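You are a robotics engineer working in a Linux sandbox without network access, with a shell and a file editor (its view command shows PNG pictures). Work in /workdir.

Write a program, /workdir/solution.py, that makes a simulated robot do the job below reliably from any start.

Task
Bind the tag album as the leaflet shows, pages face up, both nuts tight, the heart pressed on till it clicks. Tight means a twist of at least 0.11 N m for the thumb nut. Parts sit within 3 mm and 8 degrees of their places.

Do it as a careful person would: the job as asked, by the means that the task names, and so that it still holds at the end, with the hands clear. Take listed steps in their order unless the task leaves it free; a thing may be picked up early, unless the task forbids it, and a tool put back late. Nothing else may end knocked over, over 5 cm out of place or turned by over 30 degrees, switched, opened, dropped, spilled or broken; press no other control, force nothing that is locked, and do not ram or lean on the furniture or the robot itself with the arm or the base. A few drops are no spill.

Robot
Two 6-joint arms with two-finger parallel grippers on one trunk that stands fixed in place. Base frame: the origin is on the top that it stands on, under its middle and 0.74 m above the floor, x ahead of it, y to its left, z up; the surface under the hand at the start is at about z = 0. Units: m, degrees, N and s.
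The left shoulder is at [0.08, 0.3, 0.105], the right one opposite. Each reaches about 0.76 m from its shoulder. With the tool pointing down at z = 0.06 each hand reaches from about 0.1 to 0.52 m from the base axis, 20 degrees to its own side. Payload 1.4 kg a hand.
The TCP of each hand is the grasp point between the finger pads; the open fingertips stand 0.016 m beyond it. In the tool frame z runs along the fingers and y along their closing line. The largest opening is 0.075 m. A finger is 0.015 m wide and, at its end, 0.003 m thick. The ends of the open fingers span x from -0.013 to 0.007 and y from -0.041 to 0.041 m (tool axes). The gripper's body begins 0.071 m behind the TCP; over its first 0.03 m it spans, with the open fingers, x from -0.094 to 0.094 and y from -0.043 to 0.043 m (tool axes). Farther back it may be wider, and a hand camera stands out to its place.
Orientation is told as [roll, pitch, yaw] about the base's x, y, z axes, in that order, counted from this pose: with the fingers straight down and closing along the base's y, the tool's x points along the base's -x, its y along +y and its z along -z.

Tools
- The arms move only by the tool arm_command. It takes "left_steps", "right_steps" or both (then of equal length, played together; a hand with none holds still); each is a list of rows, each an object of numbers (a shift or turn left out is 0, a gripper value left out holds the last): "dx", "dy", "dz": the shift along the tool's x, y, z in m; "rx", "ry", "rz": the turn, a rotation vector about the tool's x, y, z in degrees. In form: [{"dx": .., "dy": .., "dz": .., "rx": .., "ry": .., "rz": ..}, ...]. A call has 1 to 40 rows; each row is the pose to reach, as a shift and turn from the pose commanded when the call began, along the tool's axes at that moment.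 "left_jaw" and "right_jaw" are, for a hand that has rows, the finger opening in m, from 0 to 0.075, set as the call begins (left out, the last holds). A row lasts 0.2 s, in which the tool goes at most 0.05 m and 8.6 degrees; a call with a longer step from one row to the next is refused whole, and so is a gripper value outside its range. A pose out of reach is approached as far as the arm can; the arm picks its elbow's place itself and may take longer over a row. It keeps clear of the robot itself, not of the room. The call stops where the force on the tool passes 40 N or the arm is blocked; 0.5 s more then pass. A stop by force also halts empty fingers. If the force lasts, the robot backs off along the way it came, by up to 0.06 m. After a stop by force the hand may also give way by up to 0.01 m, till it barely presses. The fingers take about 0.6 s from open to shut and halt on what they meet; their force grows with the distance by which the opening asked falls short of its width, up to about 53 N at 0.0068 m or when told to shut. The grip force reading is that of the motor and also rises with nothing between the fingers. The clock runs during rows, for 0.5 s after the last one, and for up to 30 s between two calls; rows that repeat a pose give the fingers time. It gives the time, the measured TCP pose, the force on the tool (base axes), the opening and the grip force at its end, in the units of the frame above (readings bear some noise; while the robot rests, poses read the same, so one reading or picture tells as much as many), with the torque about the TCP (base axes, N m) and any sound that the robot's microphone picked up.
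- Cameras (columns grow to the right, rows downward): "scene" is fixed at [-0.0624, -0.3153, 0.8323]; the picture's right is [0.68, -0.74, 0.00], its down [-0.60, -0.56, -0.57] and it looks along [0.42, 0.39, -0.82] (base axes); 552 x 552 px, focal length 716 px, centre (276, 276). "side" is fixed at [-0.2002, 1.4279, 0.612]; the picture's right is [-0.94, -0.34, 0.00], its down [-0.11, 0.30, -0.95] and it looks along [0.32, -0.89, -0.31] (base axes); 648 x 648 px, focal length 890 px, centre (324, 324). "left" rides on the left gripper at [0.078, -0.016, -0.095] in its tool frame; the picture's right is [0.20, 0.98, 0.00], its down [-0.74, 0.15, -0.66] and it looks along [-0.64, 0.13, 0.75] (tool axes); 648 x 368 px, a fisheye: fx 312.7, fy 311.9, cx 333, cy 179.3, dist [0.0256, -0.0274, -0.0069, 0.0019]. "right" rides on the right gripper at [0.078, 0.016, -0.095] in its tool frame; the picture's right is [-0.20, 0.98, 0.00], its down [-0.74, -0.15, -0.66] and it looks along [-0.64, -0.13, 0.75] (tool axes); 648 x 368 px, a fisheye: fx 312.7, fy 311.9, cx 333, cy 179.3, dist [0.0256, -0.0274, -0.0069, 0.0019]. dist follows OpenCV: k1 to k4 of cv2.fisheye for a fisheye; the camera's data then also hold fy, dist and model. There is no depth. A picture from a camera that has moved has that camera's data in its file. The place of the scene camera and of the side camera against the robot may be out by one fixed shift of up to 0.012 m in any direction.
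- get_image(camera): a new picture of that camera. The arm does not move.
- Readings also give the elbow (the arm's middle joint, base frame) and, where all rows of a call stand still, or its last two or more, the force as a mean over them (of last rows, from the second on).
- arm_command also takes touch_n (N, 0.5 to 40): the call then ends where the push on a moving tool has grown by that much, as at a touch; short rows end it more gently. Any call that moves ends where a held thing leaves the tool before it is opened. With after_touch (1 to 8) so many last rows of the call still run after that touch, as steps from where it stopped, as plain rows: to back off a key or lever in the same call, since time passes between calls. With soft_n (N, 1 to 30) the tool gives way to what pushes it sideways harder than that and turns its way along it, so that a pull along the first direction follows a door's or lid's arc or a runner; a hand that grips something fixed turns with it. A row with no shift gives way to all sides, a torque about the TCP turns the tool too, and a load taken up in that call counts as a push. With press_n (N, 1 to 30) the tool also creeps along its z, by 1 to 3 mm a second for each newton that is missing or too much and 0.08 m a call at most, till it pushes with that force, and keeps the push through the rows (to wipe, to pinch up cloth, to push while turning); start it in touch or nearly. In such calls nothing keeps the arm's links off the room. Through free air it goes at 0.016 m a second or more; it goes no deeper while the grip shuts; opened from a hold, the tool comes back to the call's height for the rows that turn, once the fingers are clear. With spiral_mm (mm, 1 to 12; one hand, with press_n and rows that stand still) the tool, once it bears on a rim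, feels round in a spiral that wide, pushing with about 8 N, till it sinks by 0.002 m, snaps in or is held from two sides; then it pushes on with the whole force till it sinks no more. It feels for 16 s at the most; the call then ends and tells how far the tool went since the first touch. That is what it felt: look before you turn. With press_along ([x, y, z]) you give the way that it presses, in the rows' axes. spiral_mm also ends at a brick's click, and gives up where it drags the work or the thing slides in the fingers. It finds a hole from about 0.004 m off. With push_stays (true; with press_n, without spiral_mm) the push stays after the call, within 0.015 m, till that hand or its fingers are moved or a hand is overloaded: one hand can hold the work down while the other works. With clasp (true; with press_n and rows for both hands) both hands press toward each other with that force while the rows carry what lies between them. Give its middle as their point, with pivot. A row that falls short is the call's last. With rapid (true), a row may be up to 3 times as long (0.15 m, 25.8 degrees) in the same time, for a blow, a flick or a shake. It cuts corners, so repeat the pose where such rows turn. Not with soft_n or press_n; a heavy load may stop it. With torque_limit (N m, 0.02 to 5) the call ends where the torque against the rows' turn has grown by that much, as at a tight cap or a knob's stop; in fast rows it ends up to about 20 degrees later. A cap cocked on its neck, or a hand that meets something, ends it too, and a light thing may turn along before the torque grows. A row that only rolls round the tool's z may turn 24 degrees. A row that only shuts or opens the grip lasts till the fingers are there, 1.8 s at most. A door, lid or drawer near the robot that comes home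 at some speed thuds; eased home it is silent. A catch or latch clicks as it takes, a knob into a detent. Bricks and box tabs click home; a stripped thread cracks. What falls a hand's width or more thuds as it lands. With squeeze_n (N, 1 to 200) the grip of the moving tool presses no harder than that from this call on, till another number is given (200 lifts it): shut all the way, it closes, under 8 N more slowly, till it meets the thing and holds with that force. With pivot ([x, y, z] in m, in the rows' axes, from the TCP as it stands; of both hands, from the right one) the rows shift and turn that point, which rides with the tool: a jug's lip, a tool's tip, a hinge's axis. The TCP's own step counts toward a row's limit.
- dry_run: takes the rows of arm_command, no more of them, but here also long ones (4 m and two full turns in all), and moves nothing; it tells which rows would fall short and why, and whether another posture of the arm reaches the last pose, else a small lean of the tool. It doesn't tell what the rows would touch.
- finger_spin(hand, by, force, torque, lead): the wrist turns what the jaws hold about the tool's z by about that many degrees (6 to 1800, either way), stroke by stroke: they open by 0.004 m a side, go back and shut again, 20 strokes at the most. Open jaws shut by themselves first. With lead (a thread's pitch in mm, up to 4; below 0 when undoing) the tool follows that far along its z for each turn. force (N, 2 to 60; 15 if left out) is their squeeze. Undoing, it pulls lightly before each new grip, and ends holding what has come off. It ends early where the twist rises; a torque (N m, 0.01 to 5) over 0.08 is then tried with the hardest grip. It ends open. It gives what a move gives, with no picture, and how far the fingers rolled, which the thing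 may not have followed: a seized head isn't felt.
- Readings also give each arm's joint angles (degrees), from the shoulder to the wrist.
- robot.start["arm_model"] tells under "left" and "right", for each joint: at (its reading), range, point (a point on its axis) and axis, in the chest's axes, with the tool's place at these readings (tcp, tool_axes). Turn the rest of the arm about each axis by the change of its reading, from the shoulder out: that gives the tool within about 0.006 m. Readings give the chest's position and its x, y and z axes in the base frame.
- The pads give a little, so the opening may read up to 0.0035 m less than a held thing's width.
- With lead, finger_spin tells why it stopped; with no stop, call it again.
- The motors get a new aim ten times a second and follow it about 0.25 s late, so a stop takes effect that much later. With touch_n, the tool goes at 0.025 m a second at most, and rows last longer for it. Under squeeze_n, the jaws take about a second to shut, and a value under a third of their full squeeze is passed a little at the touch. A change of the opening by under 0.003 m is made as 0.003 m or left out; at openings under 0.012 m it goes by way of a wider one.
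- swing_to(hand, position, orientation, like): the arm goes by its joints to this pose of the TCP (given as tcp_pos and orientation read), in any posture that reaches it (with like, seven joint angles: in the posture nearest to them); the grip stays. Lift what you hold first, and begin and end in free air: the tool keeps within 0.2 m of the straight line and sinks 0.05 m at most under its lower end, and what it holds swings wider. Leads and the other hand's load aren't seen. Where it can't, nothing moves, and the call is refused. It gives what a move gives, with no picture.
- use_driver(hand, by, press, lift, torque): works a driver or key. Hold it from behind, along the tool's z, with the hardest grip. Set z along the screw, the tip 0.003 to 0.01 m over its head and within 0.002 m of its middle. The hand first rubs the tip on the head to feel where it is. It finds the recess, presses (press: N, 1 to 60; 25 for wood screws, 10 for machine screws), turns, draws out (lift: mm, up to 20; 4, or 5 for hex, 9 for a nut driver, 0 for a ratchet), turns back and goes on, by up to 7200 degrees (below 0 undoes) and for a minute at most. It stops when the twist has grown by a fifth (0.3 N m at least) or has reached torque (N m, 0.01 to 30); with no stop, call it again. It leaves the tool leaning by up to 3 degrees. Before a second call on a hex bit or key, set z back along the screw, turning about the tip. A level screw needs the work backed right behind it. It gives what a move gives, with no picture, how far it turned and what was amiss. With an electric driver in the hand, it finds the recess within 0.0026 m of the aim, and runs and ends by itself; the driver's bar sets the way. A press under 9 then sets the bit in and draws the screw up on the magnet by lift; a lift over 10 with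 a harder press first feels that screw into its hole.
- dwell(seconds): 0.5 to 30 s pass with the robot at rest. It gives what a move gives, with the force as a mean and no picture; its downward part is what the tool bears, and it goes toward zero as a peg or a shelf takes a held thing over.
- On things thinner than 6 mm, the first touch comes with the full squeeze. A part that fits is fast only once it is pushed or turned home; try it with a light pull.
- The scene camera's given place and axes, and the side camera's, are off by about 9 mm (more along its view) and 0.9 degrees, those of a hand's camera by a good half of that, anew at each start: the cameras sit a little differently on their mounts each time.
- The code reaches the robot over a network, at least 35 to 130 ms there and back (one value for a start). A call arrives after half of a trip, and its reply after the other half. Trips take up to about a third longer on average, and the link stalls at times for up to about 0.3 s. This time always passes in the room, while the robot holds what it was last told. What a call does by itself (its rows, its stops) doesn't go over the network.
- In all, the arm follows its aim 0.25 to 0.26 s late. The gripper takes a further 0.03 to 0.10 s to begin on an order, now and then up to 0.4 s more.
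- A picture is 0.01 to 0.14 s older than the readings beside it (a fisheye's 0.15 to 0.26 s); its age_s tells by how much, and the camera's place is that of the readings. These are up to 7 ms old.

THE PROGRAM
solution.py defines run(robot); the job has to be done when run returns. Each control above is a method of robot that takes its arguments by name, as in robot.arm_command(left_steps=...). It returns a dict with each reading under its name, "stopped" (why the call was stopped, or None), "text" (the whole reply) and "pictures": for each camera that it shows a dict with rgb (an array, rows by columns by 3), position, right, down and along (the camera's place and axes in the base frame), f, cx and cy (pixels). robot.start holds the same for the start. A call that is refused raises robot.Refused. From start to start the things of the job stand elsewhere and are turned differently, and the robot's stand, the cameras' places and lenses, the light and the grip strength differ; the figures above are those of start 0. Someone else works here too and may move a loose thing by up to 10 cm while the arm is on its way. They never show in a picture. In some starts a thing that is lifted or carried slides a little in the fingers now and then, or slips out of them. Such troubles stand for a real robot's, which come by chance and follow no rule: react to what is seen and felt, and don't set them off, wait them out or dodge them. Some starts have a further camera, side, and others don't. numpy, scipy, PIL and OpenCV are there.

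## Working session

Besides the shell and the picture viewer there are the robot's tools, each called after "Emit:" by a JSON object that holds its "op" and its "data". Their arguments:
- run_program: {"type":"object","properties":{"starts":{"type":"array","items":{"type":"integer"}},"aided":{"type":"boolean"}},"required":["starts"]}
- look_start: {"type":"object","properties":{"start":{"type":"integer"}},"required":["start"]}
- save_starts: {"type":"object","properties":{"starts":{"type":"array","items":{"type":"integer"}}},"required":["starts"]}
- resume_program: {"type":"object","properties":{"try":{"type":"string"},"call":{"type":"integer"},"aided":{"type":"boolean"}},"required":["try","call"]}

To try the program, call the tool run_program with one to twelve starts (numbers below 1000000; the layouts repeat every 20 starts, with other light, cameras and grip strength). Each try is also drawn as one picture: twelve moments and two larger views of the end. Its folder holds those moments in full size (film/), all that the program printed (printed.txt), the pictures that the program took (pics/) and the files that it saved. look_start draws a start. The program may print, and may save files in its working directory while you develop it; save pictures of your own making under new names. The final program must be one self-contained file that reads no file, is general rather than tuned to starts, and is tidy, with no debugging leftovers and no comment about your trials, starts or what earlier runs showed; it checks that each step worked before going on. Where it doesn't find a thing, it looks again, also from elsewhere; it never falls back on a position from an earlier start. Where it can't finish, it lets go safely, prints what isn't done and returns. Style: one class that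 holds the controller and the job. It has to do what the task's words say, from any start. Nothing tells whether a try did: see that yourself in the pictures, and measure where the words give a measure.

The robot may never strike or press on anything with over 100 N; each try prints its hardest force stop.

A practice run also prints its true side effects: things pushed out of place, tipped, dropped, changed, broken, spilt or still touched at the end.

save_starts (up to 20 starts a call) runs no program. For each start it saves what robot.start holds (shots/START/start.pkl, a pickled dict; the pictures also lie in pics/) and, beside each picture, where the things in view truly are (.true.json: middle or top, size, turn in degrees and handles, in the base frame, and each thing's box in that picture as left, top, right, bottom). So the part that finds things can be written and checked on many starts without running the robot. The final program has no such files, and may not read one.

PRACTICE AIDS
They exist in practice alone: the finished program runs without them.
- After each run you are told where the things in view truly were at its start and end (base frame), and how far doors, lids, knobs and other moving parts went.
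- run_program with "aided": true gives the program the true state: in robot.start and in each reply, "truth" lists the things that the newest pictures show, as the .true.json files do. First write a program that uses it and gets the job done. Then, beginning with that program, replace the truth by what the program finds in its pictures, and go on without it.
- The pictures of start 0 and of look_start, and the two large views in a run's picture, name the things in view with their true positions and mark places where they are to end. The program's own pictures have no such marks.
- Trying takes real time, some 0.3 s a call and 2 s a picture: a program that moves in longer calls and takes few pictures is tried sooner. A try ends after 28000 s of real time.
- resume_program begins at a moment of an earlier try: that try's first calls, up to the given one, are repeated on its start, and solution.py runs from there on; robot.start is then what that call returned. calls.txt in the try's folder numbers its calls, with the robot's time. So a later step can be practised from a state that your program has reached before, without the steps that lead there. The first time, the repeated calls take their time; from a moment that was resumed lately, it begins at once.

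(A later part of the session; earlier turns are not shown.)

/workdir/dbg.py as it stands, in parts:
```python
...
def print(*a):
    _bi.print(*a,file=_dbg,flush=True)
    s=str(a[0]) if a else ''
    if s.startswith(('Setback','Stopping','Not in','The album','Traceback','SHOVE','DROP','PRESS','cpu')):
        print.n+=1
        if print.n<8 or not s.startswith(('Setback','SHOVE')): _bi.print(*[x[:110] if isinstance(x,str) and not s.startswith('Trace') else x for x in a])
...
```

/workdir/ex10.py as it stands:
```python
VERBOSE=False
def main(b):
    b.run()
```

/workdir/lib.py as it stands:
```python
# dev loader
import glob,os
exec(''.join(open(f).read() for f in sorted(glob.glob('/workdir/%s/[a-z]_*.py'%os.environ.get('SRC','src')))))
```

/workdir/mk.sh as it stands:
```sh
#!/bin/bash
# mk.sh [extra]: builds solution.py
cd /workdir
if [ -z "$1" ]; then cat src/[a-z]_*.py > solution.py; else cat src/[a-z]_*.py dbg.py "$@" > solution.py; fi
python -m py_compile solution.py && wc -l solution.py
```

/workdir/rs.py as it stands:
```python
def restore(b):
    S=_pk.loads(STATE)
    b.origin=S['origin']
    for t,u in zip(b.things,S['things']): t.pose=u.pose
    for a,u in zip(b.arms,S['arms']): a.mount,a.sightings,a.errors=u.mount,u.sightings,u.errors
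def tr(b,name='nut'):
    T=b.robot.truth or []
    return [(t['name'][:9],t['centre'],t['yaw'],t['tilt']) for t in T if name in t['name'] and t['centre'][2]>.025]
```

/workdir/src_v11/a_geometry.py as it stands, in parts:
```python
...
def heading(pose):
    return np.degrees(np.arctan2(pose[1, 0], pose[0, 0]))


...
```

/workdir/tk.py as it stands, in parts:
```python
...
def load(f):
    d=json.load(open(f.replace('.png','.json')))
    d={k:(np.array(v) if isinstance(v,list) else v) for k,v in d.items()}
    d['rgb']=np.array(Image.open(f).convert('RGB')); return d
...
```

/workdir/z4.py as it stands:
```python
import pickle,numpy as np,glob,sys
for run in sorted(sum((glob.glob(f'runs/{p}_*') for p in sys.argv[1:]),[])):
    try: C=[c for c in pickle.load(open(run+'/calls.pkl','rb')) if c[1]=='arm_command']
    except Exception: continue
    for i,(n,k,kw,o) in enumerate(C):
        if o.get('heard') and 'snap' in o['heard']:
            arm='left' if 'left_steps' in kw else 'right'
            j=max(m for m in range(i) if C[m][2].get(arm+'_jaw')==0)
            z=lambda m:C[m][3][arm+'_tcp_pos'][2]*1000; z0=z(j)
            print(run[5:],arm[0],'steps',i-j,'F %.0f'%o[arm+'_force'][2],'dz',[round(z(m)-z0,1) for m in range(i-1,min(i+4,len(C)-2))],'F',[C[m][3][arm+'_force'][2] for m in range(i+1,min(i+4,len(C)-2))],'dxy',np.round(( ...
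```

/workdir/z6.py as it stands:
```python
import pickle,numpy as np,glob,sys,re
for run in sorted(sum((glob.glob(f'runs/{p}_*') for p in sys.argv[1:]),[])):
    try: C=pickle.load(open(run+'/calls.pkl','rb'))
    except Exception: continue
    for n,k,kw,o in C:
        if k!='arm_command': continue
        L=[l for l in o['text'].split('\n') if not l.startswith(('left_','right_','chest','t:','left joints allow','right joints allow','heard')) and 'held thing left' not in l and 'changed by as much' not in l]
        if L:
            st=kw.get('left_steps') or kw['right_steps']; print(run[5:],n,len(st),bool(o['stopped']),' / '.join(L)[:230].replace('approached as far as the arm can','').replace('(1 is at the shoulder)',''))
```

```bash
cd /workdir && cat dbg.py; cat ex13.py; cat st2.sh; cat show2.py
```

```text
# ======== development only
import pickle as _pk, time as _tm, traceback as _tb
np.set_printoptions(precision=2,suppress=True,linewidth=200)
def overlay(rgb,view,things,s=2):
    im=cv2.resize(rgb,None,fx=s,fy=s,interpolation=cv2.INTER_CUBIC)
    d=draw(view,things,things); P=d.edges[:,:3]; seen=inv(view.pose); px=project(view,apply(seen,P)); n,l=normals(view,apply(seen,P),d.edges[:,3:6]@seen[:3,:3].T)
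    a,b=pick(d.faces,px-1.6*n,1),pick(d.faces,px+1.6*n,1); ok=((a==d.edges[:,6])!=(b==d.edges[:,6]))&(a!=1)&(b!=1)
    for u,v in (px[ok]+.5)*s-.5: cv2.circle(im,(int(u*16),int(v*16)),12,(0,255,0),-1,cv2.LINE_AA,4)
    return im
LOG=[]
import builtins as _bi
_dbg=open('debug.txt','w')
def print(*a):
    _bi.print(*a,file=_dbg,flush=True)
    s=str(a[0]) if a else ''
    if s.startswith(('Setback','Stopping','Not in','The album','Traceback','SHOVE','DROP','PRESS','cpu')):
        print.n+=1
        if print.n<8 or not s.startswith(('Setback','SHOVE')): _bi.print(*[x[:110] if isinstance(x,str) and not s.startswith('Trace') else x for x in a])
print.n=0
CALLS=[]
class Spy:
    def __init__(s,r): s.r=r; s.start=r.start; s.Refused=r.Refused; s.n=0; s.pic=None; s.truth=None; s.k=-1; s.t=0
    def __getattr__(s,k):
        f=getattr(s.r,k)
        def g(**kw):
            s.n+=1; o=f(**kw); s.t=o.get('t',s.t); s.last=o; CALLS.append((s.n,k,kw,{a:b for a,b in o.items() if a not in('pictures',)}))
            if k=='get_image': s.k+=1; s.truth=o.get('truth'); s.pic=list(o['pictures'].values())[0]
            elif k!='dry_run' and (o.get('stopped') or k!='arm_command' or 'sound' in o['text'].lower() or 'heard' in o['text'].lower()):
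                print('   [%d %s]'%(s.n,k),o.get('stopped'),'|',' / '.join(l for l in o['text'].split('\n') if not l.startswith(('left_','right_','chest','t:')))[:400])
            return o
        return g
_Setback=Setback
class Setback(_Setback):
    def __init__(s,m): super().__init__(m+' [%d]'%len(CALLS))
class Dev(AlbumBinder):
    def look(self,arm,unsure=None):
        pred=self.tool(arm); ok=False
        try:
            v=super().look(arm,unsure); ok=True; return v
        finally:
            now=self.tool(arm); e=gap(pred,now)
            LOG.append(dict(n=self.robot.n,k=self.robot.k,arm=arm.name,ok=ok,tool=now,pred=pred,mount=arm.mount,read=arm.read,joints=arm.joints,opening=arm.opening,origin=self.origin,
                poses=[t.pose for t in self.things],held=None if not arm.held else [t is arm.held for t in self.things].index(True),grip=arm.grip))
            if VERBOSE: print('  look',self.robot.n,arm.name,ok,'tcp',now[:3,3],'err',e[:3],np.degrees(e[3:]))
    def refit(self,view,part,spread,reaches=(10,6,3,2,2),*a,**k):
        if not VERBOSE:
            r=super().refit(view,part,spread,reaches,*a,**k)
            if r and LOG and LOG[-1]['k']==self.robot.k: LOG[-1]['poses']=[t.pose for t in self.things]
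            return r
        shift,(agree,),(visible,)=fit(view,self.known(),[part],part.pose,spread,reaches); share=agree/max(visible,1e-9); before=part.pose
        r=super().refit(view,part,spread,reaches,*a,**k)
        if VERBOSE and (r or len(reaches)!=5): print('    refit %s share %.2f vis %.0f'%(getattr(part,'name','posts'),share,visible),(shift@before)[:3,3],Rotation.from_matrix((shift@before)[:3,:3]).as_euler('ZYX',degrees=True),self.versus(part) if r else '')
        if LOG and LOG[-1]['k']==self.robot.k: LOG[-1]['poses']=[t.pose for t in self.things]
        return r
    def take(self,part,way,*a):
        if way is None: return super().take(part,way,*a)
        arm,grip=way.arm,way.grip; eu=lambda g:Rotation.from_matrix((g@DOWN)[:3,:3]).as_euler('ZYX',degrees=True).round()
        print('TAKE',self.robot.n,part.name,arm.name,way.opening,grip[:3,3].round(1),eu(grip),a)
        super().take(part,way,*a)
        d=untwist(inv(grip)@arm.grip)
        if norm(d[:3])>2 or norm(d[3:])>.05: print('  held: opening %.1f grip'%arm.opening,arm.grip[:3,3].round(1),eu(arm.grip))
    def stroke(self,arm,nut,seat,headings,*a):
        z=nut.pose[2,3]; r=super().stroke(arm,nut,seat,headings,*a)
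        if r: print('  stroke',self.robot.n,arm.name,len(headings),'z %.1f free %.2f'%(z,np.median(arm.free_twists)),np.array(r))
        return r
    def press(self,part,*a):
        print('PRESS',self.robot.n,part.name,misfit(part,a[0])); super().press(part,*a); print('  after',misfit(part,a[0]))
    def lay_by(self,arm,stand):
        print('LAYBY',self.robot.n,arm.held.name,stand[:3,3],heading(stand)); super().lay_by(arm,stand)
    def persist(self,step,part,*d):
        print('== %s call %d t %.0f'%(part.name,self.robot.n,self.robot.t)); super().persist(step,part,*d)
    def search(self,view,part,*a):
        r=super().search(view,part,*a); print('  search',self.robot.n,part.name,(part.pose[:3,3],round(heading(part.pose)),round(tilt(plan_of(part))),'rest',[r is rest_of(part) for r in part.rests].index(True)) if r else None)
        if LOG: LOG[-1]['poses']=[t.pose for t in self.things]
        return r
    def shove(self,part,*a):
        print('SHOVE',self.robot.n,part.name); super().shove(part,*a); print('  after',self.robot.n)
    def thread(self,arm,goal):
        n=self.robot.n; super().thread(arm,goal); d=(self.robot.n-n+2)//4
        if d>1: print('  dips',d)
    def versus(self,part):
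        T=self.robot.truth
        if not T or not hasattr(part,'name'): return ''
        B=[t for t in self.robot.start['truth'] if 'board' in t['name']]
        if not B: return ''
        mid={'spine strip':2,'front cover':4.5,'thumb nut':6,'heart':2}.get(part.name,3.25)
        c=apply(part.pose,[0,0,mid])+np.r_[np.array(B[0]['centre'][:2])*1000,11]
        d=min((c-np.array(t['centre'])*1000 for t in T),key=norm)
        return 'vs %s'%d if norm(d)<8 else ''
VERBOSE=True
def run(robot):
    b=Dev(Spy(robot))
    try: main(b)
    except Exception: print(_tb.format_exc())
    finally: _pk.dump(LOG,open('log.pkl','wb')); _pk.dump(CALLS,open('calls.pkl','wb')); _pk.dump({k:v for k,v in b.__dict__.items() if k!='robot'},open('state.pkl','wb')); print('cpu',_tm.process_time(),'t',b.robot.t)
VERBOSE=False
import random as _rd
class Dropper(Dev):
    """practice: drop each part once on its way"""
    done=[]; armed=False
    def bring(self,arm,goal):
        if not any(p is arm.held for p in self.done): self.done.append(arm.held); self.armed=True
        return super().bring(arm,goal)
    def settle(self,arm,rows,*a,**k):
        if self.armed:
            self.armed=False; part=arm.held
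            k=int(len(rows)*_rd.uniform(.25,1.0))
            if not self.command(arm,rows[:k])['stopped']:
                self.command(arm,(rows[k:k+2] or rows[-1:]),part.width+5); self.command(arm,[arm.aim]*3,0)
            print('DROP',self.robot.n,part.name,k,len(rows),self.tool(arm)[:3,3])
            raise Setback('dropped on purpose')
        return super().settle(arm,rows,*a,**k)
Dev=Dropper
def main(b):
    _rd.seed(int(abs(b.arms[0].read[0,3]*100)))
    b.run()
#!/bin/bash
# st2.sh RUN CALL ex.py : debug build with the state at a look of an earlier run inlined
cd /workdir; python - $1 $2 > /tmp/state_inline.py <<'P'
import sys,pickle
run,n=sys.argv[1],int(sys.argv[2])
S=pickle.load(open(f'runs/{run}/state.pkl','rb')); L=[e for e in pickle.load(open(f'runs/{run}/log.pkl','rb')) if e['n']<=n]
e=L[-1]
for t,p in zip(S['things'],e['poses']): t.pose=p
print('STATE=%r'%pickle.dumps(S)); print('LOOKS=%r'%pickle.dumps([{k:x[k] for k in('arm','tool','read','joints','held','grip','ok')} for x in L]))
P
cat rs.py rs2.py > /tmp/rs_all.py; ./mk.sh /tmp/state_inline.py /tmp/rs_all.py $3
# show2.py RUN thing_index n n ... : close-ups (raw and overlay) around one thing or the tool
from devlib import *
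import sys
run=sys.argv[1]; ti=int(sys.argv[2]); ns=list(map(int,sys.argv[3:])); E={e['n']:e for e in entries(run)}; o=[]
for n in [n for n in ns if n in E]:
    e=E[n]; v=getview(run,e); b=things(e); t=b.things[ti]
    X=apply(t.pose,[0,0,5]) if t.pose is not None else apply(e['tool'],[0,0,14])
    for im,s in ((None,1),(overlay(v.rgb,v,b.known(),3),3)):
        c=crop(v,X,62,372,im,s).copy(); cv2.putText(c,str(n),(5,20),0,.7,(255,0,0),2); o.append(c)
sheet(o,4)
```

```bash
cd /workdir && cat > h1.py <<'E'
import pickle,glob,sys,numpy as np
from devlib import *
for d in sorted(sum((glob.glob(f'runs/{p}_*') for p in sys.argv[1:]),[])):
    try: L=pickle.load(open(d+'/log.pkl','rb'))
    except Exception: continue
    H=[e for e in L if e['held']==15]
    if not H: continue
    def hd(e): 
        p=e['poses'][15]; c=e['poses'][12]
        if p is None: return None
        r=Rotation.from_matrix((inv(c)@p)[:3,:3]).as_euler('ZYX',degrees=True); return '%.0f/%.0f/%.0f'%tuple(r)
    print(d[5:],[hd(e) for e in H[-4:]],'end',hd(L[-1]))
E
python h1.py 059 060; python - <<'E'
import cv2,numpy as np,glob
f=sorted(glob.glob('/workdir/runs/061_start95/pics/*.png'))[-8:]
print(f)
ims=[cv2.resize(cv2.imread(x)[60:368,170:500],None,fx=1.2,fy=1.2,interpolation=cv2.INTER_CUBIC) for x in f]
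cv2.imwrite('/workdir/v/a.png',np.vstack([np.hstack(ims[:4]),np.hstack(ims[4:])]))
E
```

```text
059_start56 ['1/-0/0', '-0/-0/-0', '0/-0/-0', '0/-0/-0'] end 0/3/1
059_start58 ['-56/26/-0', '1/0/0', '-0/0/-0', '0/-0/0'] end -0/1/-0
059_start60 ['-94/26/-0', '1/0/0', '0/0/0', '-0/-0/-0'] end -0/7/0
059_start63 ['1/26/0', '1/0/-0', '-0/0/-0', '0/-0/-0'] end -0/1/3
059_start65 ['133/24/-2', '0/-0/-0', '-0/-0/-0', '-0/-0/0'] end -0/1/2
059_start68 ['-0/-0/-0', '0/0/-0', '0/-0/0', '-0/-0/0'] end 0/0/1
059_start69 ['-158/26/0', '0/0/-0', '-0/-0/0', '0/-0/-0'] end -0/5/-1
059_start70 ['0/-0/-0', '-0/0/0', '-0/-0/0', '-0/0/-0'] end -0/1/2
059_start72 ['-0/0/-0', '0/0/0', '-0/-0/-0', '-0/-2/-4'] end -0/0/4
059_start73 ['1/0/0', '0/-0/0', '-0/0/-0', '-0/-0/-0'] end -0/0/1
059_start74 ['-0/0/0', '-0/0/0', '0/0/-0', '-3/-5/8'] end -0/3/4
059_start75 ['-54/26/-0', '1/0/0', '-0/0/0', '0/-0/0'] end 0/1/0
060_start76 ['1/-0/-0', '0/-0/0', '-0/-0/0', '0/-0/-0'] end -0/2/3
060_start77 ['6/26/0', '2/0/0', '0/0/-0', '-0/-0/-0'] end 0/1/1
060_start78 ['1/0/0', '-0/-0/0', '-0/0/-0', '-0/-0/-0'] end -0/1/1
060_start79 ['-42/26/-0', '-0/-1/4', '1/0/-5', '0/-0/0'] end 0/1/1
060_start80 ['1/0/0', '-0/0/0', '0/-0/-0', '0/-0/-0'] end -0/1/2
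060_start81 ['1/-0/-0', '-0/0/-0', '0/-0/0', '-0/-0/-0'] end 0/2/2
060_start82 ['-45/26/-0', '1/0/-0', '-0/-0/0', '-0/-0/-0'] end -0/1/2
060_start83 ['2/0/0', '-0/0/0', '-0/-0/0', '0/-0/-0'] end -0/-2/6
060_start84 ['91/26/0', '1/0/0', '-0/0/-0', '-0/-1/-0'] end 0/2/1
060_start85 ['1/-0/0', '-0/0/0', '-0/0/-0', '-0/-0/0'] end -0/0/1
060_start86 ['-0/-0/0', '-0/0/-0', '0/0/-0', '-1/-5/6'] end 0/0/0
060_start87 ['1/26/0', '1/0/-0', '-0/-0/0', '-0/-0/0'] end 0/0/-0
['/workdir/runs/061_start95/pics/592_right.png', '/workdir/runs/061_start95/pics/595_right.png', '/workdir/runs/061_start95/pics/597_right.png', '/workdir/runs/061_start95/pics/599_right.png', '/workdir/runs/061_start95/pics/601_right.png', '/workdir/runs/061_start95/pics/603_right.png', '/workdir/runs/061_start95/pics/605_right.png', '/workdir/runs/061_start95/pics/620_right.png']
```

View /workdir/v/a.png

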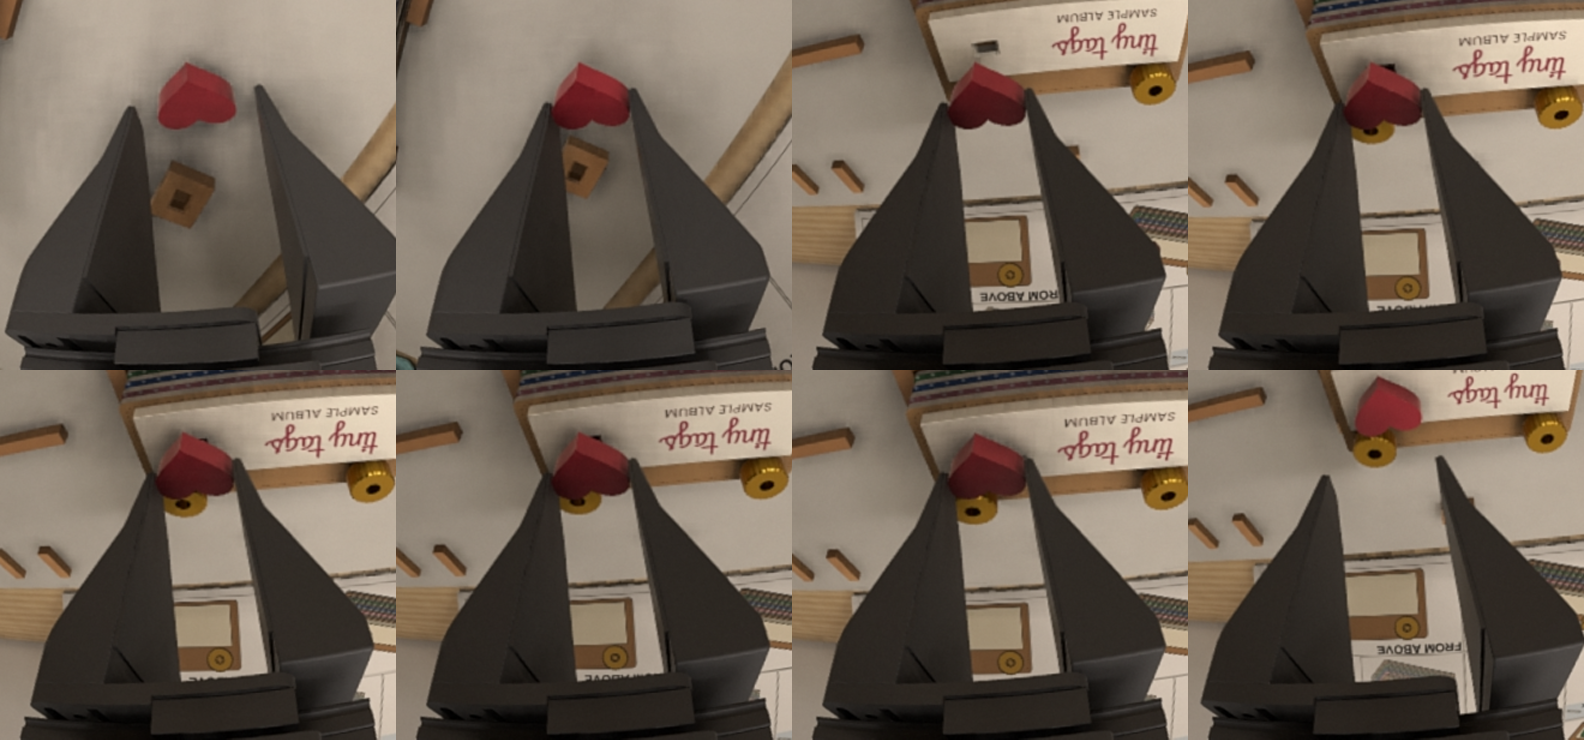

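```bash
cd /workdir && ./mk.sh ex10.py
```

```text
1966 solution.py
```

Emit:
{"op": "run_program", "data": {"starts": [95,115,135,100,101,102,103,104], "aided": true}}

```text
start 95: the program ran to its end; ended at 1466 s after 581 calls; force stops 0; side effects: none; picture: runs/062_start95/film.png
truly, at the start (base frame, m): spine strip middle [0.257, -0.145, 0.021], turned 0.0 degrees; album page middle [0.327, 0.17, 0.022], turned -90.0 degrees; spine strip middle [0.257, -0.191, 0.021], turned 0.0 degrees; album page middle [0.227, 0.17, 0.022], turned -90.0 degrees; spine strip middle [0.257, -0.237, 0.021], turned 0.0 degrees; album page middle [0.422, 0.17, 0.022], turned -90.0 degrees; spine strip middle [0.257, -0.283, 0.021], turned 0.0 degrees; album front cover middle [0.417, -0.225, 0.023], turned -90.0 degrees; thumb nut middle [0.47, -0.176, 0.017], turned -83.0 degrees; thumb nut middle [0.308, 0.07, 0.017], turned 51.0 degrees; heart brad middle [0.396, 0.016, 0.018], turned -144.0 degrees; yellow t-shirt middle [0.314, 0.383, 0.037], its own corners (two of the hem, then the upper outer ends) [[0.328, 0.334, 0.005], [0.268, 0.352, 0.006], [0.227, 0.381, 0.005], [0.327, 0.418, 0.006]], the middle of its top edge [0.268, 0.365, 0.051], 18% lying open; t-shirt basket middle [0.302, 0.38, 0.033], turned 0.0 degrees; folded teal t-shirt middle [0.282, -0.434, 0.03], turned -89.0 degrees; folded teal t-shirt middle [0.288, -0.429, 0.01], turned -91.0 degrees; album kit board middle [0.322, -0.03, 0.01], turned -90.0 degrees
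truly, at the end (base frame, m): spine strip middle [0.306, -0.03, 0.015], turned 89.0 degrees; album page middle [0.287, -0.03, 0.021], turned -91.0 degrees; spine strip middle [0.306, -0.03, 0.022], turned 89.0 degrees; album page middle [0.288, -0.029, 0.028], turned -90.0 degrees; spine strip middle [0.306, -0.03, 0.029], turned 90.0 degrees; album page middle [0.287, -0.03, 0.035], turned -90.0 degrees; spine strip middle [0.306, -0.03, 0.036], turned 90.0 degrees; album front cover middle [0.287, -0.03, 0.043], turned -90.0 degrees; thumb nut middle [0.306, -0.07, 0.047], turned -18.0 degrees; thumb nut middle [0.306, 0.01, 0.047], turned 90.0 degrees; heart brad middle [0.279, -0.061, 0.049], turned -88.0 degrees; yellow t-shirt middle [0.314, 0.383, 0.037], its own corners (two of the hem, then the upper outer ends) [[0.328, 0.334, 0.005], [0.268, 0.352, 0.006], [0.227, 0.381, 0.005], [0.327, 0.418, 0.006]], the middle of its top edge [0.268, 0.365, 0.051], 18% lying open; folded teal t-shirt middle [0.282, -0.434, 0.03], turned -89.0 degrees; t-shirt basket middle [0.302, 0.38, 0.033], turned 0.0 degrees; folded teal t-shirt middle [0.288, -0.429, 0.01], turned -91.0 degrees; album back cover middle [0.287, -0.03, 0.029], turned -91.0 degrees
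The album is bound.
cpu 82.696923311 t 1465.7

start 115: the program ran to its end; ended at 1516 s after 595 calls; force stops 0; side effects: none; picture: runs/062_start115/film.png
truly, at the start (base frame, m): spine strip middle [0.257, -0.145, 0.021], turned 0.0 degrees; album page middle [0.327, 0.17, 0.022], turned -90.0 degrees; spine strip middle [0.257, -0.191, 0.021], turned 0.0 degrees; album page middle [0.227, 0.17, 0.022], turned -90.0 degrees; spine strip middle [0.257, -0.237, 0.021], turned 0.0 degrees; album page middle [0.422, 0.17, 0.022], turned -90.0 degrees; spine strip middle [0.257, -0.283, 0.021], turned 0.0 degrees; album front cover middle [0.417, -0.225, 0.023], turned -90.0 degrees; thumb nut middle [0.47, -0.176, 0.017], turned -83.0 degrees; thumb nut middle [0.308, 0.07, 0.017], turned 51.0 degrees; heart brad middle [0.396, 0.016, 0.018], turned -144.0 degrees; yellow t-shirt middle [0.314, 0.383, 0.037], its own corners (two of the hem, then the upper outer ends) [[0.328, 0.334, 0.005], [0.268, 0.352, 0.006], [0.227, 0.381, 0.005], [0.327, 0.418, 0.006]], the middle of its top edge [0.268, 0.365, 0.051], 18% lying open; t-shirt basket middle [0.302, 0.38, 0.033], turned 0.0 degrees; folded teal t-shirt middle [0.282, -0.434, 0.03], turned -89.0 degrees; folded teal t-shirt middle [0.288, -0.429, 0.01], turned -91.0 degrees; album kit board middle [0.322, -0.03, 0.01], turned -90.0 degrees
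truly, at the end (base frame, m): spine strip middle [0.306, -0.03, 0.015], turned 89.0 degrees; album page middle [0.287, -0.03, 0.021], turned -91.0 degrees; spine strip middle [0.306, -0.031, 0.022], turned 89.0 degrees; album page middle [0.288, -0.03, 0.028], turned -90.0 degrees; spine strip middle [0.306, -0.03, 0.029], turned 90.0 degrees; album page middle [0.287, -0.03, 0.035], turned -90.0 degrees; spine strip middle [0.306, -0.03, 0.036], turned 90.0 degrees; album front cover middle [0.287, -0.03, 0.043], turned -90.0 degrees; thumb nut middle [0.306, -0.07, 0.047], turned -22.0 degrees; thumb nut middle [0.306, 0.01, 0.047], turned 72.0 degrees; heart brad middle [0.279, -0.061, 0.049], turned -87.0 degrees; yellow t-shirt middle [0.314, 0.383, 0.037], its own corners (two of the hem, then the upper outer ends) [[0.328, 0.334, 0.005], [0.268, 0.352, 0.006], [0.227, 0.381, 0.005], [0.327, 0.418, 0.006]], the middle of its top edge [0.268, 0.365, 0.051], 18% lying open; folded teal t-shirt middle [0.282, -0.434, 0.03], turned -89.0 degrees; t-shirt basket middle [0.302, 0.38, 0.033], turned 0.0 degrees; folded teal t-shirt middle [0.288, -0.429, 0.01], turned -91.0 degrees; album back cover middle [0.287, -0.03, 0.029], turned -90.0 degrees
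The album is bound.
cpu 82.088076339 t 1516.2

start 135: the program ran to its end; ended at 1304 s after 522 calls; force stops 0; side effects: none; picture: runs/062_start135/film.png
truly, at the start (base frame, m): spine strip middle [0.257, -0.145, 0.021], turned 0.0 degrees; album page middle [0.327, 0.17, 0.022], turned -90.0 degrees; spine strip middle [0.257, -0.191, 0.021], turned 0.0 degrees; album page middle [0.227, 0.17, 0.022], turned -90.0 degrees; spine strip middle [0.257, -0.237, 0.021], turned 0.0 degrees; album page middle [0.422, 0.17, 0.022], turned -90.0 degrees; spine strip middle [0.257, -0.283, 0.021], turned 0.0 degrees; album front cover middle [0.417, -0.225, 0.023], turned -90.0 degrees; thumb nut middle [0.47, -0.176, 0.017], turned -83.0 degrees; thumb nut middle [0.308, 0.07, 0.017], turned 51.0 degrees; heart brad middle [0.396, 0.016, 0.018], turned -144.0 degrees; yellow t-shirt middle [0.314, 0.383, 0.037], its own corners (two of the hem, then the upper outer ends) [[0.328, 0.334, 0.005], [0.268, 0.352, 0.006], [0.227, 0.381, 0.005], [0.327, 0.418, 0.006]], the middle of its top edge [0.268, 0.365, 0.051], 18% lying open; t-shirt basket middle [0.302, 0.38, 0.033], turned 0.0 degrees; folded teal t-shirt middle [0.282, -0.434, 0.03], turned -89.0 degrees; folded teal t-shirt middle [0.288, -0.429, 0.01], turned -91.0 degrees; album kit board middle [0.322, -0.03, 0.01], turned -90.0 degrees
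truly, at the end (base frame, m): spine strip middle [0.305, -0.029, 0.015], turned 90.0 degrees; album page middle [0.287, -0.029, 0.021], turned -90.0 degrees; spine strip middle [0.305, -0.03, 0.022], turned 90.0 degrees; album page middle [0.287, -0.029, 0.028], turned -90.0 degrees; spine strip middle [0.306, -0.029, 0.029], turned 90.0 degrees; album page middle [0.286, -0.029, 0.035], turned -90.0 degrees; spine strip middle [0.305, -0.03, 0.036], turned 90.0 degrees; album front cover middle [0.287, -0.029, 0.043], turned -90.0 degrees; thumb nut middle [0.306, -0.07, 0.047], turned -28.0 degrees; thumb nut middle [0.306, 0.01, 0.047], turned 86.0 degrees; heart brad middle [0.279, -0.06, 0.049], turned -91.0 degrees; yellow t-shirt middle [0.314, 0.383, 0.037], its own corners (two of the hem, then the upper outer ends) [[0.328, 0.334, 0.005], [0.268, 0.352, 0.006], [0.227, 0.381, 0.005], [0.327, 0.418, 0.006]], the middle of its top edge [0.268, 0.365, 0.051], 18% lying open; folded teal t-shirt middle [0.282, -0.434, 0.03], turned -89.0 degrees; t-shirt basket middle [0.302, 0.38, 0.033], turned 0.0 degrees; folded teal t-shirt middle [0.288, -0.429, 0.01], turned -91.0 degrees; red tape gun middle [0.111, 0.67, 0.029], turned 0.0 degrees
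The album is bound.
cpu 71.77751043 t 1303.5

start 100: the program ran to its end; ended at 1540 s after 632 calls; force stops 0; side effects: none; picture: runs/062_start100/film.png
truly, at the start (base frame, m): spine strip middle [0.307, -0.045, 0.021], turned 0.0 degrees; album page middle [0.377, 0.27, 0.022], turned -90.0 degrees; spine strip middle [0.307, -0.091, 0.021], turned 0.0 degrees; album page middle [0.277, 0.27, 0.022], turned -90.0 degrees; spine strip middle [0.307, -0.137, 0.021], turned 0.0 degrees; album page middle [0.472, 0.27, 0.022], turned -90.0 degrees; spine strip middle [0.307, -0.183, 0.021], turned 0.0 degrees; album front cover middle [0.467, -0.125, 0.023], turned -90.0 degrees; thumb nut middle [0.415, -0.004, 0.017], turned -146.0 degrees; thumb nut middle [0.505, 0.083, 0.017], turned 89.0 degrees; heart brad middle [0.417, 0.07, 0.018], turned 41.0 degrees; folded teal t-shirt middle [0.332, -0.334, 0.03], turned -89.0 degrees; folded teal t-shirt middle [0.338, -0.329, 0.01], turned -91.0 degrees; yellow t-shirt middle [0.364, 0.483, 0.037], its own corners (two of the hem, then the upper outer ends) [[0.378, 0.434, 0.005], [0.318, 0.452, 0.006], [0.277, 0.481, 0.005], [0.377, 0.518, 0.006]], the middle of its top edge [0.318, 0.465, 0.051], 18% lying open; t-shirt basket middle [0.352, 0.48, 0.033], turned 0.0 degrees; album kit board middle [0.372, 0.07, 0.01], turned -90.0 degrees
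truly, at the end (base frame, m): spine strip middle [0.356, 0.07, 0.015], turned -89.0 degrees; album page middle [0.337, 0.069, 0.021], turned -90.0 degrees; spine strip middle [0.356, 0.069, 0.022], turned -90.0 degrees; album page middle [0.337, 0.07, 0.028], turned -90.0 degrees; spine strip middle [0.356, 0.07, 0.029], turned 90.0 degrees; album page middle [0.337, 0.07, 0.035], turned -90.0 degrees; spine strip middle [0.356, 0.07, 0.036], turned 90.0 degrees; album front cover middle [0.337, 0.07, 0.043], turned -90.0 degrees; thumb nut middle [0.356, 0.03, 0.047], turned -129.0 degrees; thumb nut middle [0.356, 0.11, 0.047], turned -104.0 degrees; heart brad middle [0.329, 0.039, 0.049], turned -89.0 degrees; folded teal t-shirt middle [0.332, -0.334, 0.03], turned -89.0 degrees; folded teal t-shirt middle [0.338, -0.329, 0.01], turned -91.0 degrees; yellow t-shirt middle [0.364, 0.483, 0.037], its own corners (two of the hem, then the upper outer ends) [[0.378, 0.434, 0.005], [0.318, 0.452, 0.006], [0.277, 0.481, 0.005], [0.377, 0.518, 0.006]], the middle of its top edge [0.318, 0.465, 0.051], 18% lying open; t-shirt basket middle [0.352, 0.48, 0.033], turned 0.0 degrees; album back cover middle [0.337, 0.07, 0.029], turned -90.0 degrees
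Setback: the thumb nut is not where it was seen [407].
The album is bound.
cpu 112.535980196 t 1539.7

start 101: the program ran to its end; ended at 1399 s after 553 calls; force stops 0; side effects: none; picture: runs/062_start101/film.png
truly, at the start (base frame, m): spine strip middle [0.257, 0.005, 0.021], turned 0.0 degrees; album page middle [0.327, 0.32, 0.022], turned -90.0 degrees; spine strip middle [0.257, -0.041, 0.021], turned 0.0 degrees; album page middle [0.227, 0.32, 0.022], turned -90.0 degrees; spine strip middle [0.257, -0.087, 0.021], turned 0.0 degrees; album page middle [0.422, 0.32, 0.022], turned -90.0 degrees; spine strip middle [0.257, -0.133, 0.021], turned 0.0 degrees; album front cover middle [0.417, -0.075, 0.023], turned -90.0 degrees; thumb nut middle [0.349, 0.005, 0.017], turned -72.0 degrees; thumb nut middle [0.432, 0.22, 0.017], turned -85.0 degrees; heart brad middle [0.363, 0.215, 0.018], turned 8.0 degrees; folded teal t-shirt middle [0.282, -0.284, 0.03], turned -89.0 degrees; folded teal t-shirt middle [0.288, -0.279, 0.01], turned -91.0 degrees; album kit board middle [0.322, 0.12, 0.01], turned -90.0 degrees; album back cover middle [0.287, 0.12, 0.029], turned -90.0 degrees; album leaflet middle [0.595, 0.162, 0.133], turned -90.0 degrees
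truly, at the end (base frame, m): album page middle [0.287, 0.12, 0.021], turned -90.0 degrees; spine strip middle [0.306, 0.12, 0.022], turned -90.0 degrees; album page middle [0.287, 0.12, 0.028], turned -90.0 degrees; spine strip middle [0.306, 0.12, 0.029], turned -90.0 degrees; album page middle [0.287, 0.12, 0.035], turned -90.0 degrees; spine strip middle [0.306, 0.12, 0.036], turned -90.0 degrees; album front cover middle [0.287, 0.12, 0.043], turned -90.0 degrees; thumb nut middle [0.306, 0.08, 0.047], turned -44.0 degrees; thumb nut middle [0.306, 0.16, 0.047], turned -71.0 degrees; heart brad middle [0.279, 0.089, 0.049], turned -89.0 degrees; folded teal t-shirt middle [0.282, -0.284, 0.03], turned -89.0 degrees; folded teal t-shirt middle [0.288, -0.279, 0.01], turned -91.0 degrees; yellow t-shirt middle [0.314, 0.533, 0.037], its own corners (two of the hem, then the upper outer ends) [[0.328, 0.484, 0.005], [0.268, 0.502, 0.006], [0.227, 0.531, 0.005], [0.327, 0.568, 0.006]], the middle of its top edge [0.268, 0.515, 0.051], 18% lying open; t-shirt basket middle [0.302, 0.53, 0.033], turned 0.0 degrees; album back cover middle [0.287, 0.12, 0.029], turned -91.0 degrees; album kit board middle [0.322, 0.12, 0.01], turned -90.0 degrees
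The album is bound.
cpu 76.568339486 t 1398.5

start 102: the program ran to its end; ended at 1321 s after 546 calls; force stops 0; side effects: none; picture: runs/062_start102/film.png
truly, at the start (base frame, m): spine strip middle [0.207, 0.055, 0.021], turned 0.0 degrees; album page middle [0.277, 0.37, 0.022], turned -90.0 degrees; spine strip middle [0.207, 0.009, 0.021], turned 0.0 degrees; album page middle [0.177, 0.37, 0.022], turned -90.0 degrees; spine strip middle [0.207, -0.037, 0.021], turned 0.0 degrees; album page middle [0.372, 0.37, 0.022], turned -90.0 degrees; spine strip middle [0.207, -0.083, 0.021], turned 0.0 degrees; album front cover middle [0.367, -0.025, 0.023], turned -90.0 degrees; thumb nut middle [0.303, 0.108, 0.017], turned 170.0 degrees; thumb nut middle [0.37, 0.224, 0.017], turned 163.0 degrees; heart brad middle [0.376, 0.106, 0.018], turned 38.0 degrees; folded teal t-shirt middle [0.232, -0.234, 0.03], turned -89.0 degrees; folded teal t-shirt middle [0.238, -0.229, 0.01], turned -91.0 degrees; album kit board middle [0.272, 0.17, 0.01], turned -90.0 degrees; album leaflet middle [0.545, 0.135, 0.133], turned -88.0 degrees; album back cover middle [0.237, 0.17, 0.029], turned -90.0 degrees
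truly, at the end (base frame, m): spine strip middle [0.257, 0.17, 0.015], turned -90.0 degrees; album page middle [0.238, 0.169, 0.021], turned -90.0 degrees; spine strip middle [0.257, 0.17, 0.022], turned -90.0 degrees; album page middle [0.238, 0.17, 0.028], turned -90.0 degrees; spine strip middle [0.257, 0.17, 0.029], turned -90.0 degrees; album page middle [0.238, 0.17, 0.035], turned -90.0 degrees; spine strip middle [0.256, 0.169, 0.036], turned -90.0 degrees; album front cover middle [0.237, 0.169, 0.043], turned -90.0 degrees; thumb nut middle [0.257, 0.209, 0.047], turned -155.0 degrees; thumb nut middle [0.257, 0.129, 0.047], turned 166.0 degrees; heart brad middle [0.229, 0.138, 0.049], turned -91.0 degrees; folded teal t-shirt middle [0.232, -0.234, 0.03], turned -89.0 degrees; folded teal t-shirt middle [0.238, -0.229, 0.01], turned -91.0 degrees; yellow t-shirt middle [0.264, 0.583, 0.037], its own corners (two of the hem, then the upper outer ends) [[0.278, 0.534, 0.005], [0.218, 0.552, 0.006], [0.177, 0.581, 0.005], [0.277, 0.618, 0.006]], the middle of its top edge [0.218, 0.565, 0.051], 18% lying open; t-shirt basket middle [0.252, 0.58, 0.033], turned 0.0 degrees; album back cover middle [0.238, 0.169, 0.029], turned -90.0 degrees
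The album is bound.
cpu 78.023752058 t 1320.8

start 103: the program ran to its end; ended at 1450 s after 577 calls; force stops 0; side effects: none; picture: runs/062_start103/film.png
truly, at the start (base frame, m): spine strip middle [0.257, -0.045, 0.021], turned 0.0 degrees; album page middle [0.327, 0.27, 0.022], turned -90.0 degrees; spine strip middle [0.257, -0.091, 0.021], turned 0.0 degrees; album page middle [0.227, 0.27, 0.022], turned -90.0 degrees; spine strip middle [0.257, -0.137, 0.021], turned 0.0 degrees; album page middle [0.422, 0.27, 0.022], turned -90.0 degrees; spine strip middle [0.257, -0.183, 0.021], turned 0.0 degrees; album front cover middle [0.417, -0.125, 0.023], turned -90.0 degrees; thumb nut middle [0.38, 0.162, 0.017], turned -80.0 degrees; thumb nut middle [0.341, -0.091, 0.017], turned 103.0 degrees; heart brad middle [0.46, 0.146, 0.018], turned -24.0 degrees; folded teal t-shirt middle [0.282, -0.334, 0.03], turned -89.0 degrees; folded teal t-shirt middle [0.288, -0.329, 0.01], turned -91.0 degrees; yellow t-shirt middle [0.314, 0.483, 0.037], its own corners (two of the hem, then the upper outer ends) [[0.328, 0.434, 0.005], [0.268, 0.452, 0.006], [0.227, 0.481, 0.005], [0.327, 0.518, 0.006]], the middle of its top edge [0.268, 0.465, 0.051], 18% lying open; t-shirt basket middle [0.302, 0.48, 0.033], turned 0.0 degrees; album kit board middle [0.322, 0.07, 0.01], turned -90.0 degrees
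truly, at the end (base frame, m): spine strip middle [0.306, 0.07, 0.015], turned -90.0 degrees; album page middle [0.287, 0.07, 0.021], turned -90.0 degrees; spine strip middle [0.306, 0.07, 0.022], turned -90.0 degrees; album page middle [0.288, 0.069, 0.028], turned -90.0 degrees; spine strip middle [0.306, 0.069, 0.029], turned 89.0 degrees; album page middle [0.287, 0.069, 0.035], turned -91.0 degrees; spine strip middle [0.306, 0.069, 0.036], turned 89.0 degrees; album front cover middle [0.287, 0.07, 0.043], turned -91.0 degrees; thumb nut middle [0.306, 0.11, 0.047], turned -75.0 degrees; thumb nut middle [0.306, 0.03, 0.047], turned 119.0 degrees; heart brad middle [0.279, 0.039, 0.049], turned -92.0 degrees; folded teal t-shirt middle [0.282, -0.334, 0.03], turned -89.0 degrees; yellow t-shirt middle [0.314, 0.483, 0.037], its own corners (two of the hem, then the upper outer ends) [[0.328, 0.434, 0.005], [0.268, 0.452, 0.006], [0.227, 0.481, 0.005], [0.327, 0.518, 0.006]], the middle of its top edge [0.268, 0.465, 0.051], 18% lying open; folded teal t-shirt middle [0.288, -0.329, 0.01], turned -91.0 degrees; t-shirt basket middle [0.302, 0.48, 0.033], turned 0.0 degrees; album back cover middle [0.287, 0.07, 0.029], turned -90.0 degrees
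The album is bound.
cpu 80.312346374 t 1450.2

start 104: the program ran to its end; ended at 1423 s after 650 calls; force stops 0; side effects: none; picture: runs/062_start104/film.png
truly, at the start (base frame, m): spine strip middle [0.207, 0.005, 0.021], turned 0.0 degrees; album page middle [0.277, 0.32, 0.022], turned -90.0 degrees; spine strip middle [0.207, -0.041, 0.021], turned 0.0 degrees; album page middle [0.177, 0.32, 0.022], turned -90.0 degrees; spine strip middle [0.207, -0.087, 0.021], turned 0.0 degrees; album page middle [0.372, 0.32, 0.022], turned -90.0 degrees; spine strip middle [0.207, -0.133, 0.021], turned 0.0 degrees; album front cover middle [0.367, -0.075, 0.023], turned -90.0 degrees; thumb nut middle [0.336, 0.147, 0.017], turned 89.0 degrees; thumb nut middle [0.311, 0.101, 0.017], turned 81.0 degrees; heart brad middle [0.409, 0.044, 0.018], turned 2.0 degrees; folded teal t-shirt middle [0.232, -0.284, 0.03], turned -89.0 degrees; folded teal t-shirt middle [0.238, -0.279, 0.01], turned -91.0 degrees; album leaflet middle [0.549, 0.112, 0.133], turned -89.0 degrees; album kit board middle [0.272, 0.12, 0.01], turned -90.0 degrees; album back cover middle [0.237, 0.12, 0.029], turned -90.0 degrees
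truly, at the end (base frame, m): spine strip middle [0.257, 0.12, 0.015], turned -90.0 degrees; album page middle [0.238, 0.12, 0.021], turned -90.0 degrees; spine strip middle [0.257, 0.119, 0.022], turned -90.0 degrees; album page middle [0.238, 0.119, 0.028], turned -90.0 degrees; spine strip middle [0.257, 0.119, 0.029], turned -90.0 degrees; album page middle [0.238, 0.119, 0.035], turned -90.0 degrees; spine strip middle [0.257, 0.119, 0.036], turned 90.0 degrees; album front cover middle [0.238, 0.119, 0.043], turned -90.0 degrees; thumb nut middle [0.257, 0.079, 0.047], turned 42.0 degrees; thumb nut middle [0.257, 0.159, 0.047], turned 122.0 degrees; heart brad middle [0.23, 0.088, 0.049], turned -90.0 degrees; folded teal t-shirt middle [0.232, -0.284, 0.03], turned -89.0 degrees; folded teal t-shirt middle [0.238, -0.279, 0.01], turned -91.0 degrees; yellow t-shirt middle [0.264, 0.533, 0.037], its own corners (two of the hem, then the upper outer ends) [[0.278, 0.484, 0.005], [0.218, 0.502, 0.006], [0.177, 0.531, 0.005], [0.277, 0.568, 0.006]], the middle of its top edge [0.218, 0.515, 0.051], 18% lying open; t-shirt basket middle [0.252, 0.53, 0.033], turned 0.0 degrees; album back cover middle [0.238, 0.119, 0.029], turned -90.0 degrees
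PRESS 629 heart (np.float64(0.3241929603568758), np.float64(3.356162398906399))
The album is bound.
cpu 88.401695741 t 1422.5
```

```bash
cd /workdir && cat > h2.py <<'E'
import pickle,glob,sys,numpy as np
from devlib import *
for d in sorted(sum((glob.glob(f'runs/{p}_*') for p in sys.argv[1:]),[])):
    L=pickle.load(open(d+'/log.pkl','rb')); C={n:o for n,k,kw,o in pickle.load(open(d+'/calls.pkl','rb'))}
    H=[i for i,e in enumerate(L) if e['held']==15]; out=[]
    for e in L[H[0]-2:]:
        T=[t for t in C[e['n']].get('truth',[]) if 'heart' in t['name']]
        p=e['poses'][15]
        out.append('%d%s est %.1f true %s'%(e['n'],'h' if e['held'] else '',heading(p),'%.0f t%s'%((T[0]['yaw']+90+180)%360-180,T[0]['tilt']) if T else '?'))
    print(d[5:],' | '.join(out))
E
python h2.py 062; python z6.py 062 | cut -c1-200; python z4.py 062
```

```text
062_start100 586 est 131.7 true 131 t26 | 588 est 131.2 true 131 t26 | 592h est 131.9 true 132 t26 | 602 est -44.0 true -44 t26 | 604 est -44.4 true -44 t26 | 607h est -44.4 true -44 t25 | 609h est 0.2 true 2 t2 | 611h est -1.2 true 1 t3 | 613h est -1.0 true 1 t2 | 615h est -0.9 true 1 t2 | 631 est -1.0 true 1 t0
062_start101 527 est 98.2 true 98 t26 | 529 est 97.8 true 98 t26 | 532h est 97.6 true 98 t26 | 534h est 0.1 true 1 t0 | 536h est -0.2 true 0 t0 | 538h est -0.1 true 1 t0 | 552 est -0.1 true 1 t0
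062_start102 504 est 127.8 true 128 t26 | 506 est 127.6 true 128 t26 | 509h est 127.5 true 128 t26 | 519 est -45.8 true -45 t26 | 521 est -45.5 true -45 t26 | 523 est -45.7 true -45 t26 | 525 est -45.7 true -45 t26 | 528h est -45.2 true -45 t26 | 530h est -0.3 true 0 t1 | 532h est -0.9 true 0 t1 | 534h est -0.8 true 0 t0 | 545 est -1.1 true -1 t0
062_start103 531 est 65.9 true 66 t26 | 533 est 65.8 true 66 t26 | 536h est 66.1 true 66 t25 | 544 est 0.3 true 0 t26 | 546 est 0.1 true 0 t26 | 548 est 0.1 true 0 t26 | 550 est 0.4 true 0 t26 | 552 est 0.2 true 0 t26 | 555h est 0.2 true 0 t26 | 557h est 0.4 true 0 t0 | 559h est -1.4 true -1 t1 | 561h est -1.5 true -2 t0 | 576 est -1.6 true -2 t0
062_start104 600 est 91.7 true 92 t26 | 602 est 91.5 true 92 t26 | 605h est 91.7 true 91 t25 | 607h est -0.0 true -2 t4 | 609h est -0.8 true -3 t3 | 611h est -0.9 true -3 t3 | 629 est -1.0 true -1 t0 | 634 est -1.0 true -1 t0 | 649 est -0.8 true 0 t0
062_start115 569 est -53.6 true -54 t26 | 571 est -54.0 true -54 t26 | 574h est -54.1 true -54 t25 | 576h est -0.5 true 4 t6 | 578h est -0.8 true 3 t4 | 580h est -0.2 true 4 t4 | 582h est -0.4 true 4 t4 | 594 est -0.4 true 3 t0
062_start135 490 est -53.7 true -54 t26 | 492 est -53.9 true -54 t26 | 495h est -53.8 true -54 t26 | 497h est -0.2 true -1 t0 | 499h est -0.4 true -1 t1 | 501h est -0.3 true -1 t1 | 503h est -0.6 true -1 t1 | 505h est -0.5 true -1 t1 | 507h est -0.4 true -1 t1 | 521 est -0.5 true -1 t0
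062_start95 555 est -54.1 true -54 t26 | 557 est -53.4 true -54 t26 | 560h est -54.2 true -54 t25 | 562h est -0.3 true 1 t1 | 564h est 0.0 true 2 t1 | 566h est -0.2 true 1 t1 | 580 est -0.1 true 2 t0
062_start100 l steps 11 F 15 dz [-2.4, -3.4, -1.5, -4.4] F [1.7, 1.6] dxy [ 1.  -0.4] -28.1
062_start101 l steps 9 F 15 dz [-1.6, -2.5, -1.8, -4.3] F [1.2, 2.0] dxy [-0.4  0.7] 2.1
062_start102 l steps 6 F 15 dz [-1.6, -2.4, -1.9, -5.2] F [6.2, 0.9] dxy [0.1 0.4] -24.8
062_start103 l steps 10 F 16 dz [-2.0, -2.7, -1.6, -4.4] F [0.3, 1.2] dxy [0.6 0.3] -29.5
062_start104 l steps 11 F 15 dz [-20.8, -21.7, -18.5, 18.7] F [-0.6, -0.4] dxy [ 0.3 -2.2] 3.0
062_start115 r steps 7 F 10 dz [-1.8, -2.7, -2.2, -3.8] F [2.6, 0.5] dxy [ 0.3 -0.2] -16.1
062_start135 r steps 9 F 14 dz [-1.6, -2.7, -1.5, -1.9] F [1.4, 1.1] dxy [ 0.5 -0.3] -15.8
062_start95 r steps 9 F 14 dz [-2.1, -3.4, -2.2, -3.1] F [0.8, 0.4] dxy [ 0.2 -0.1] -14.8
```

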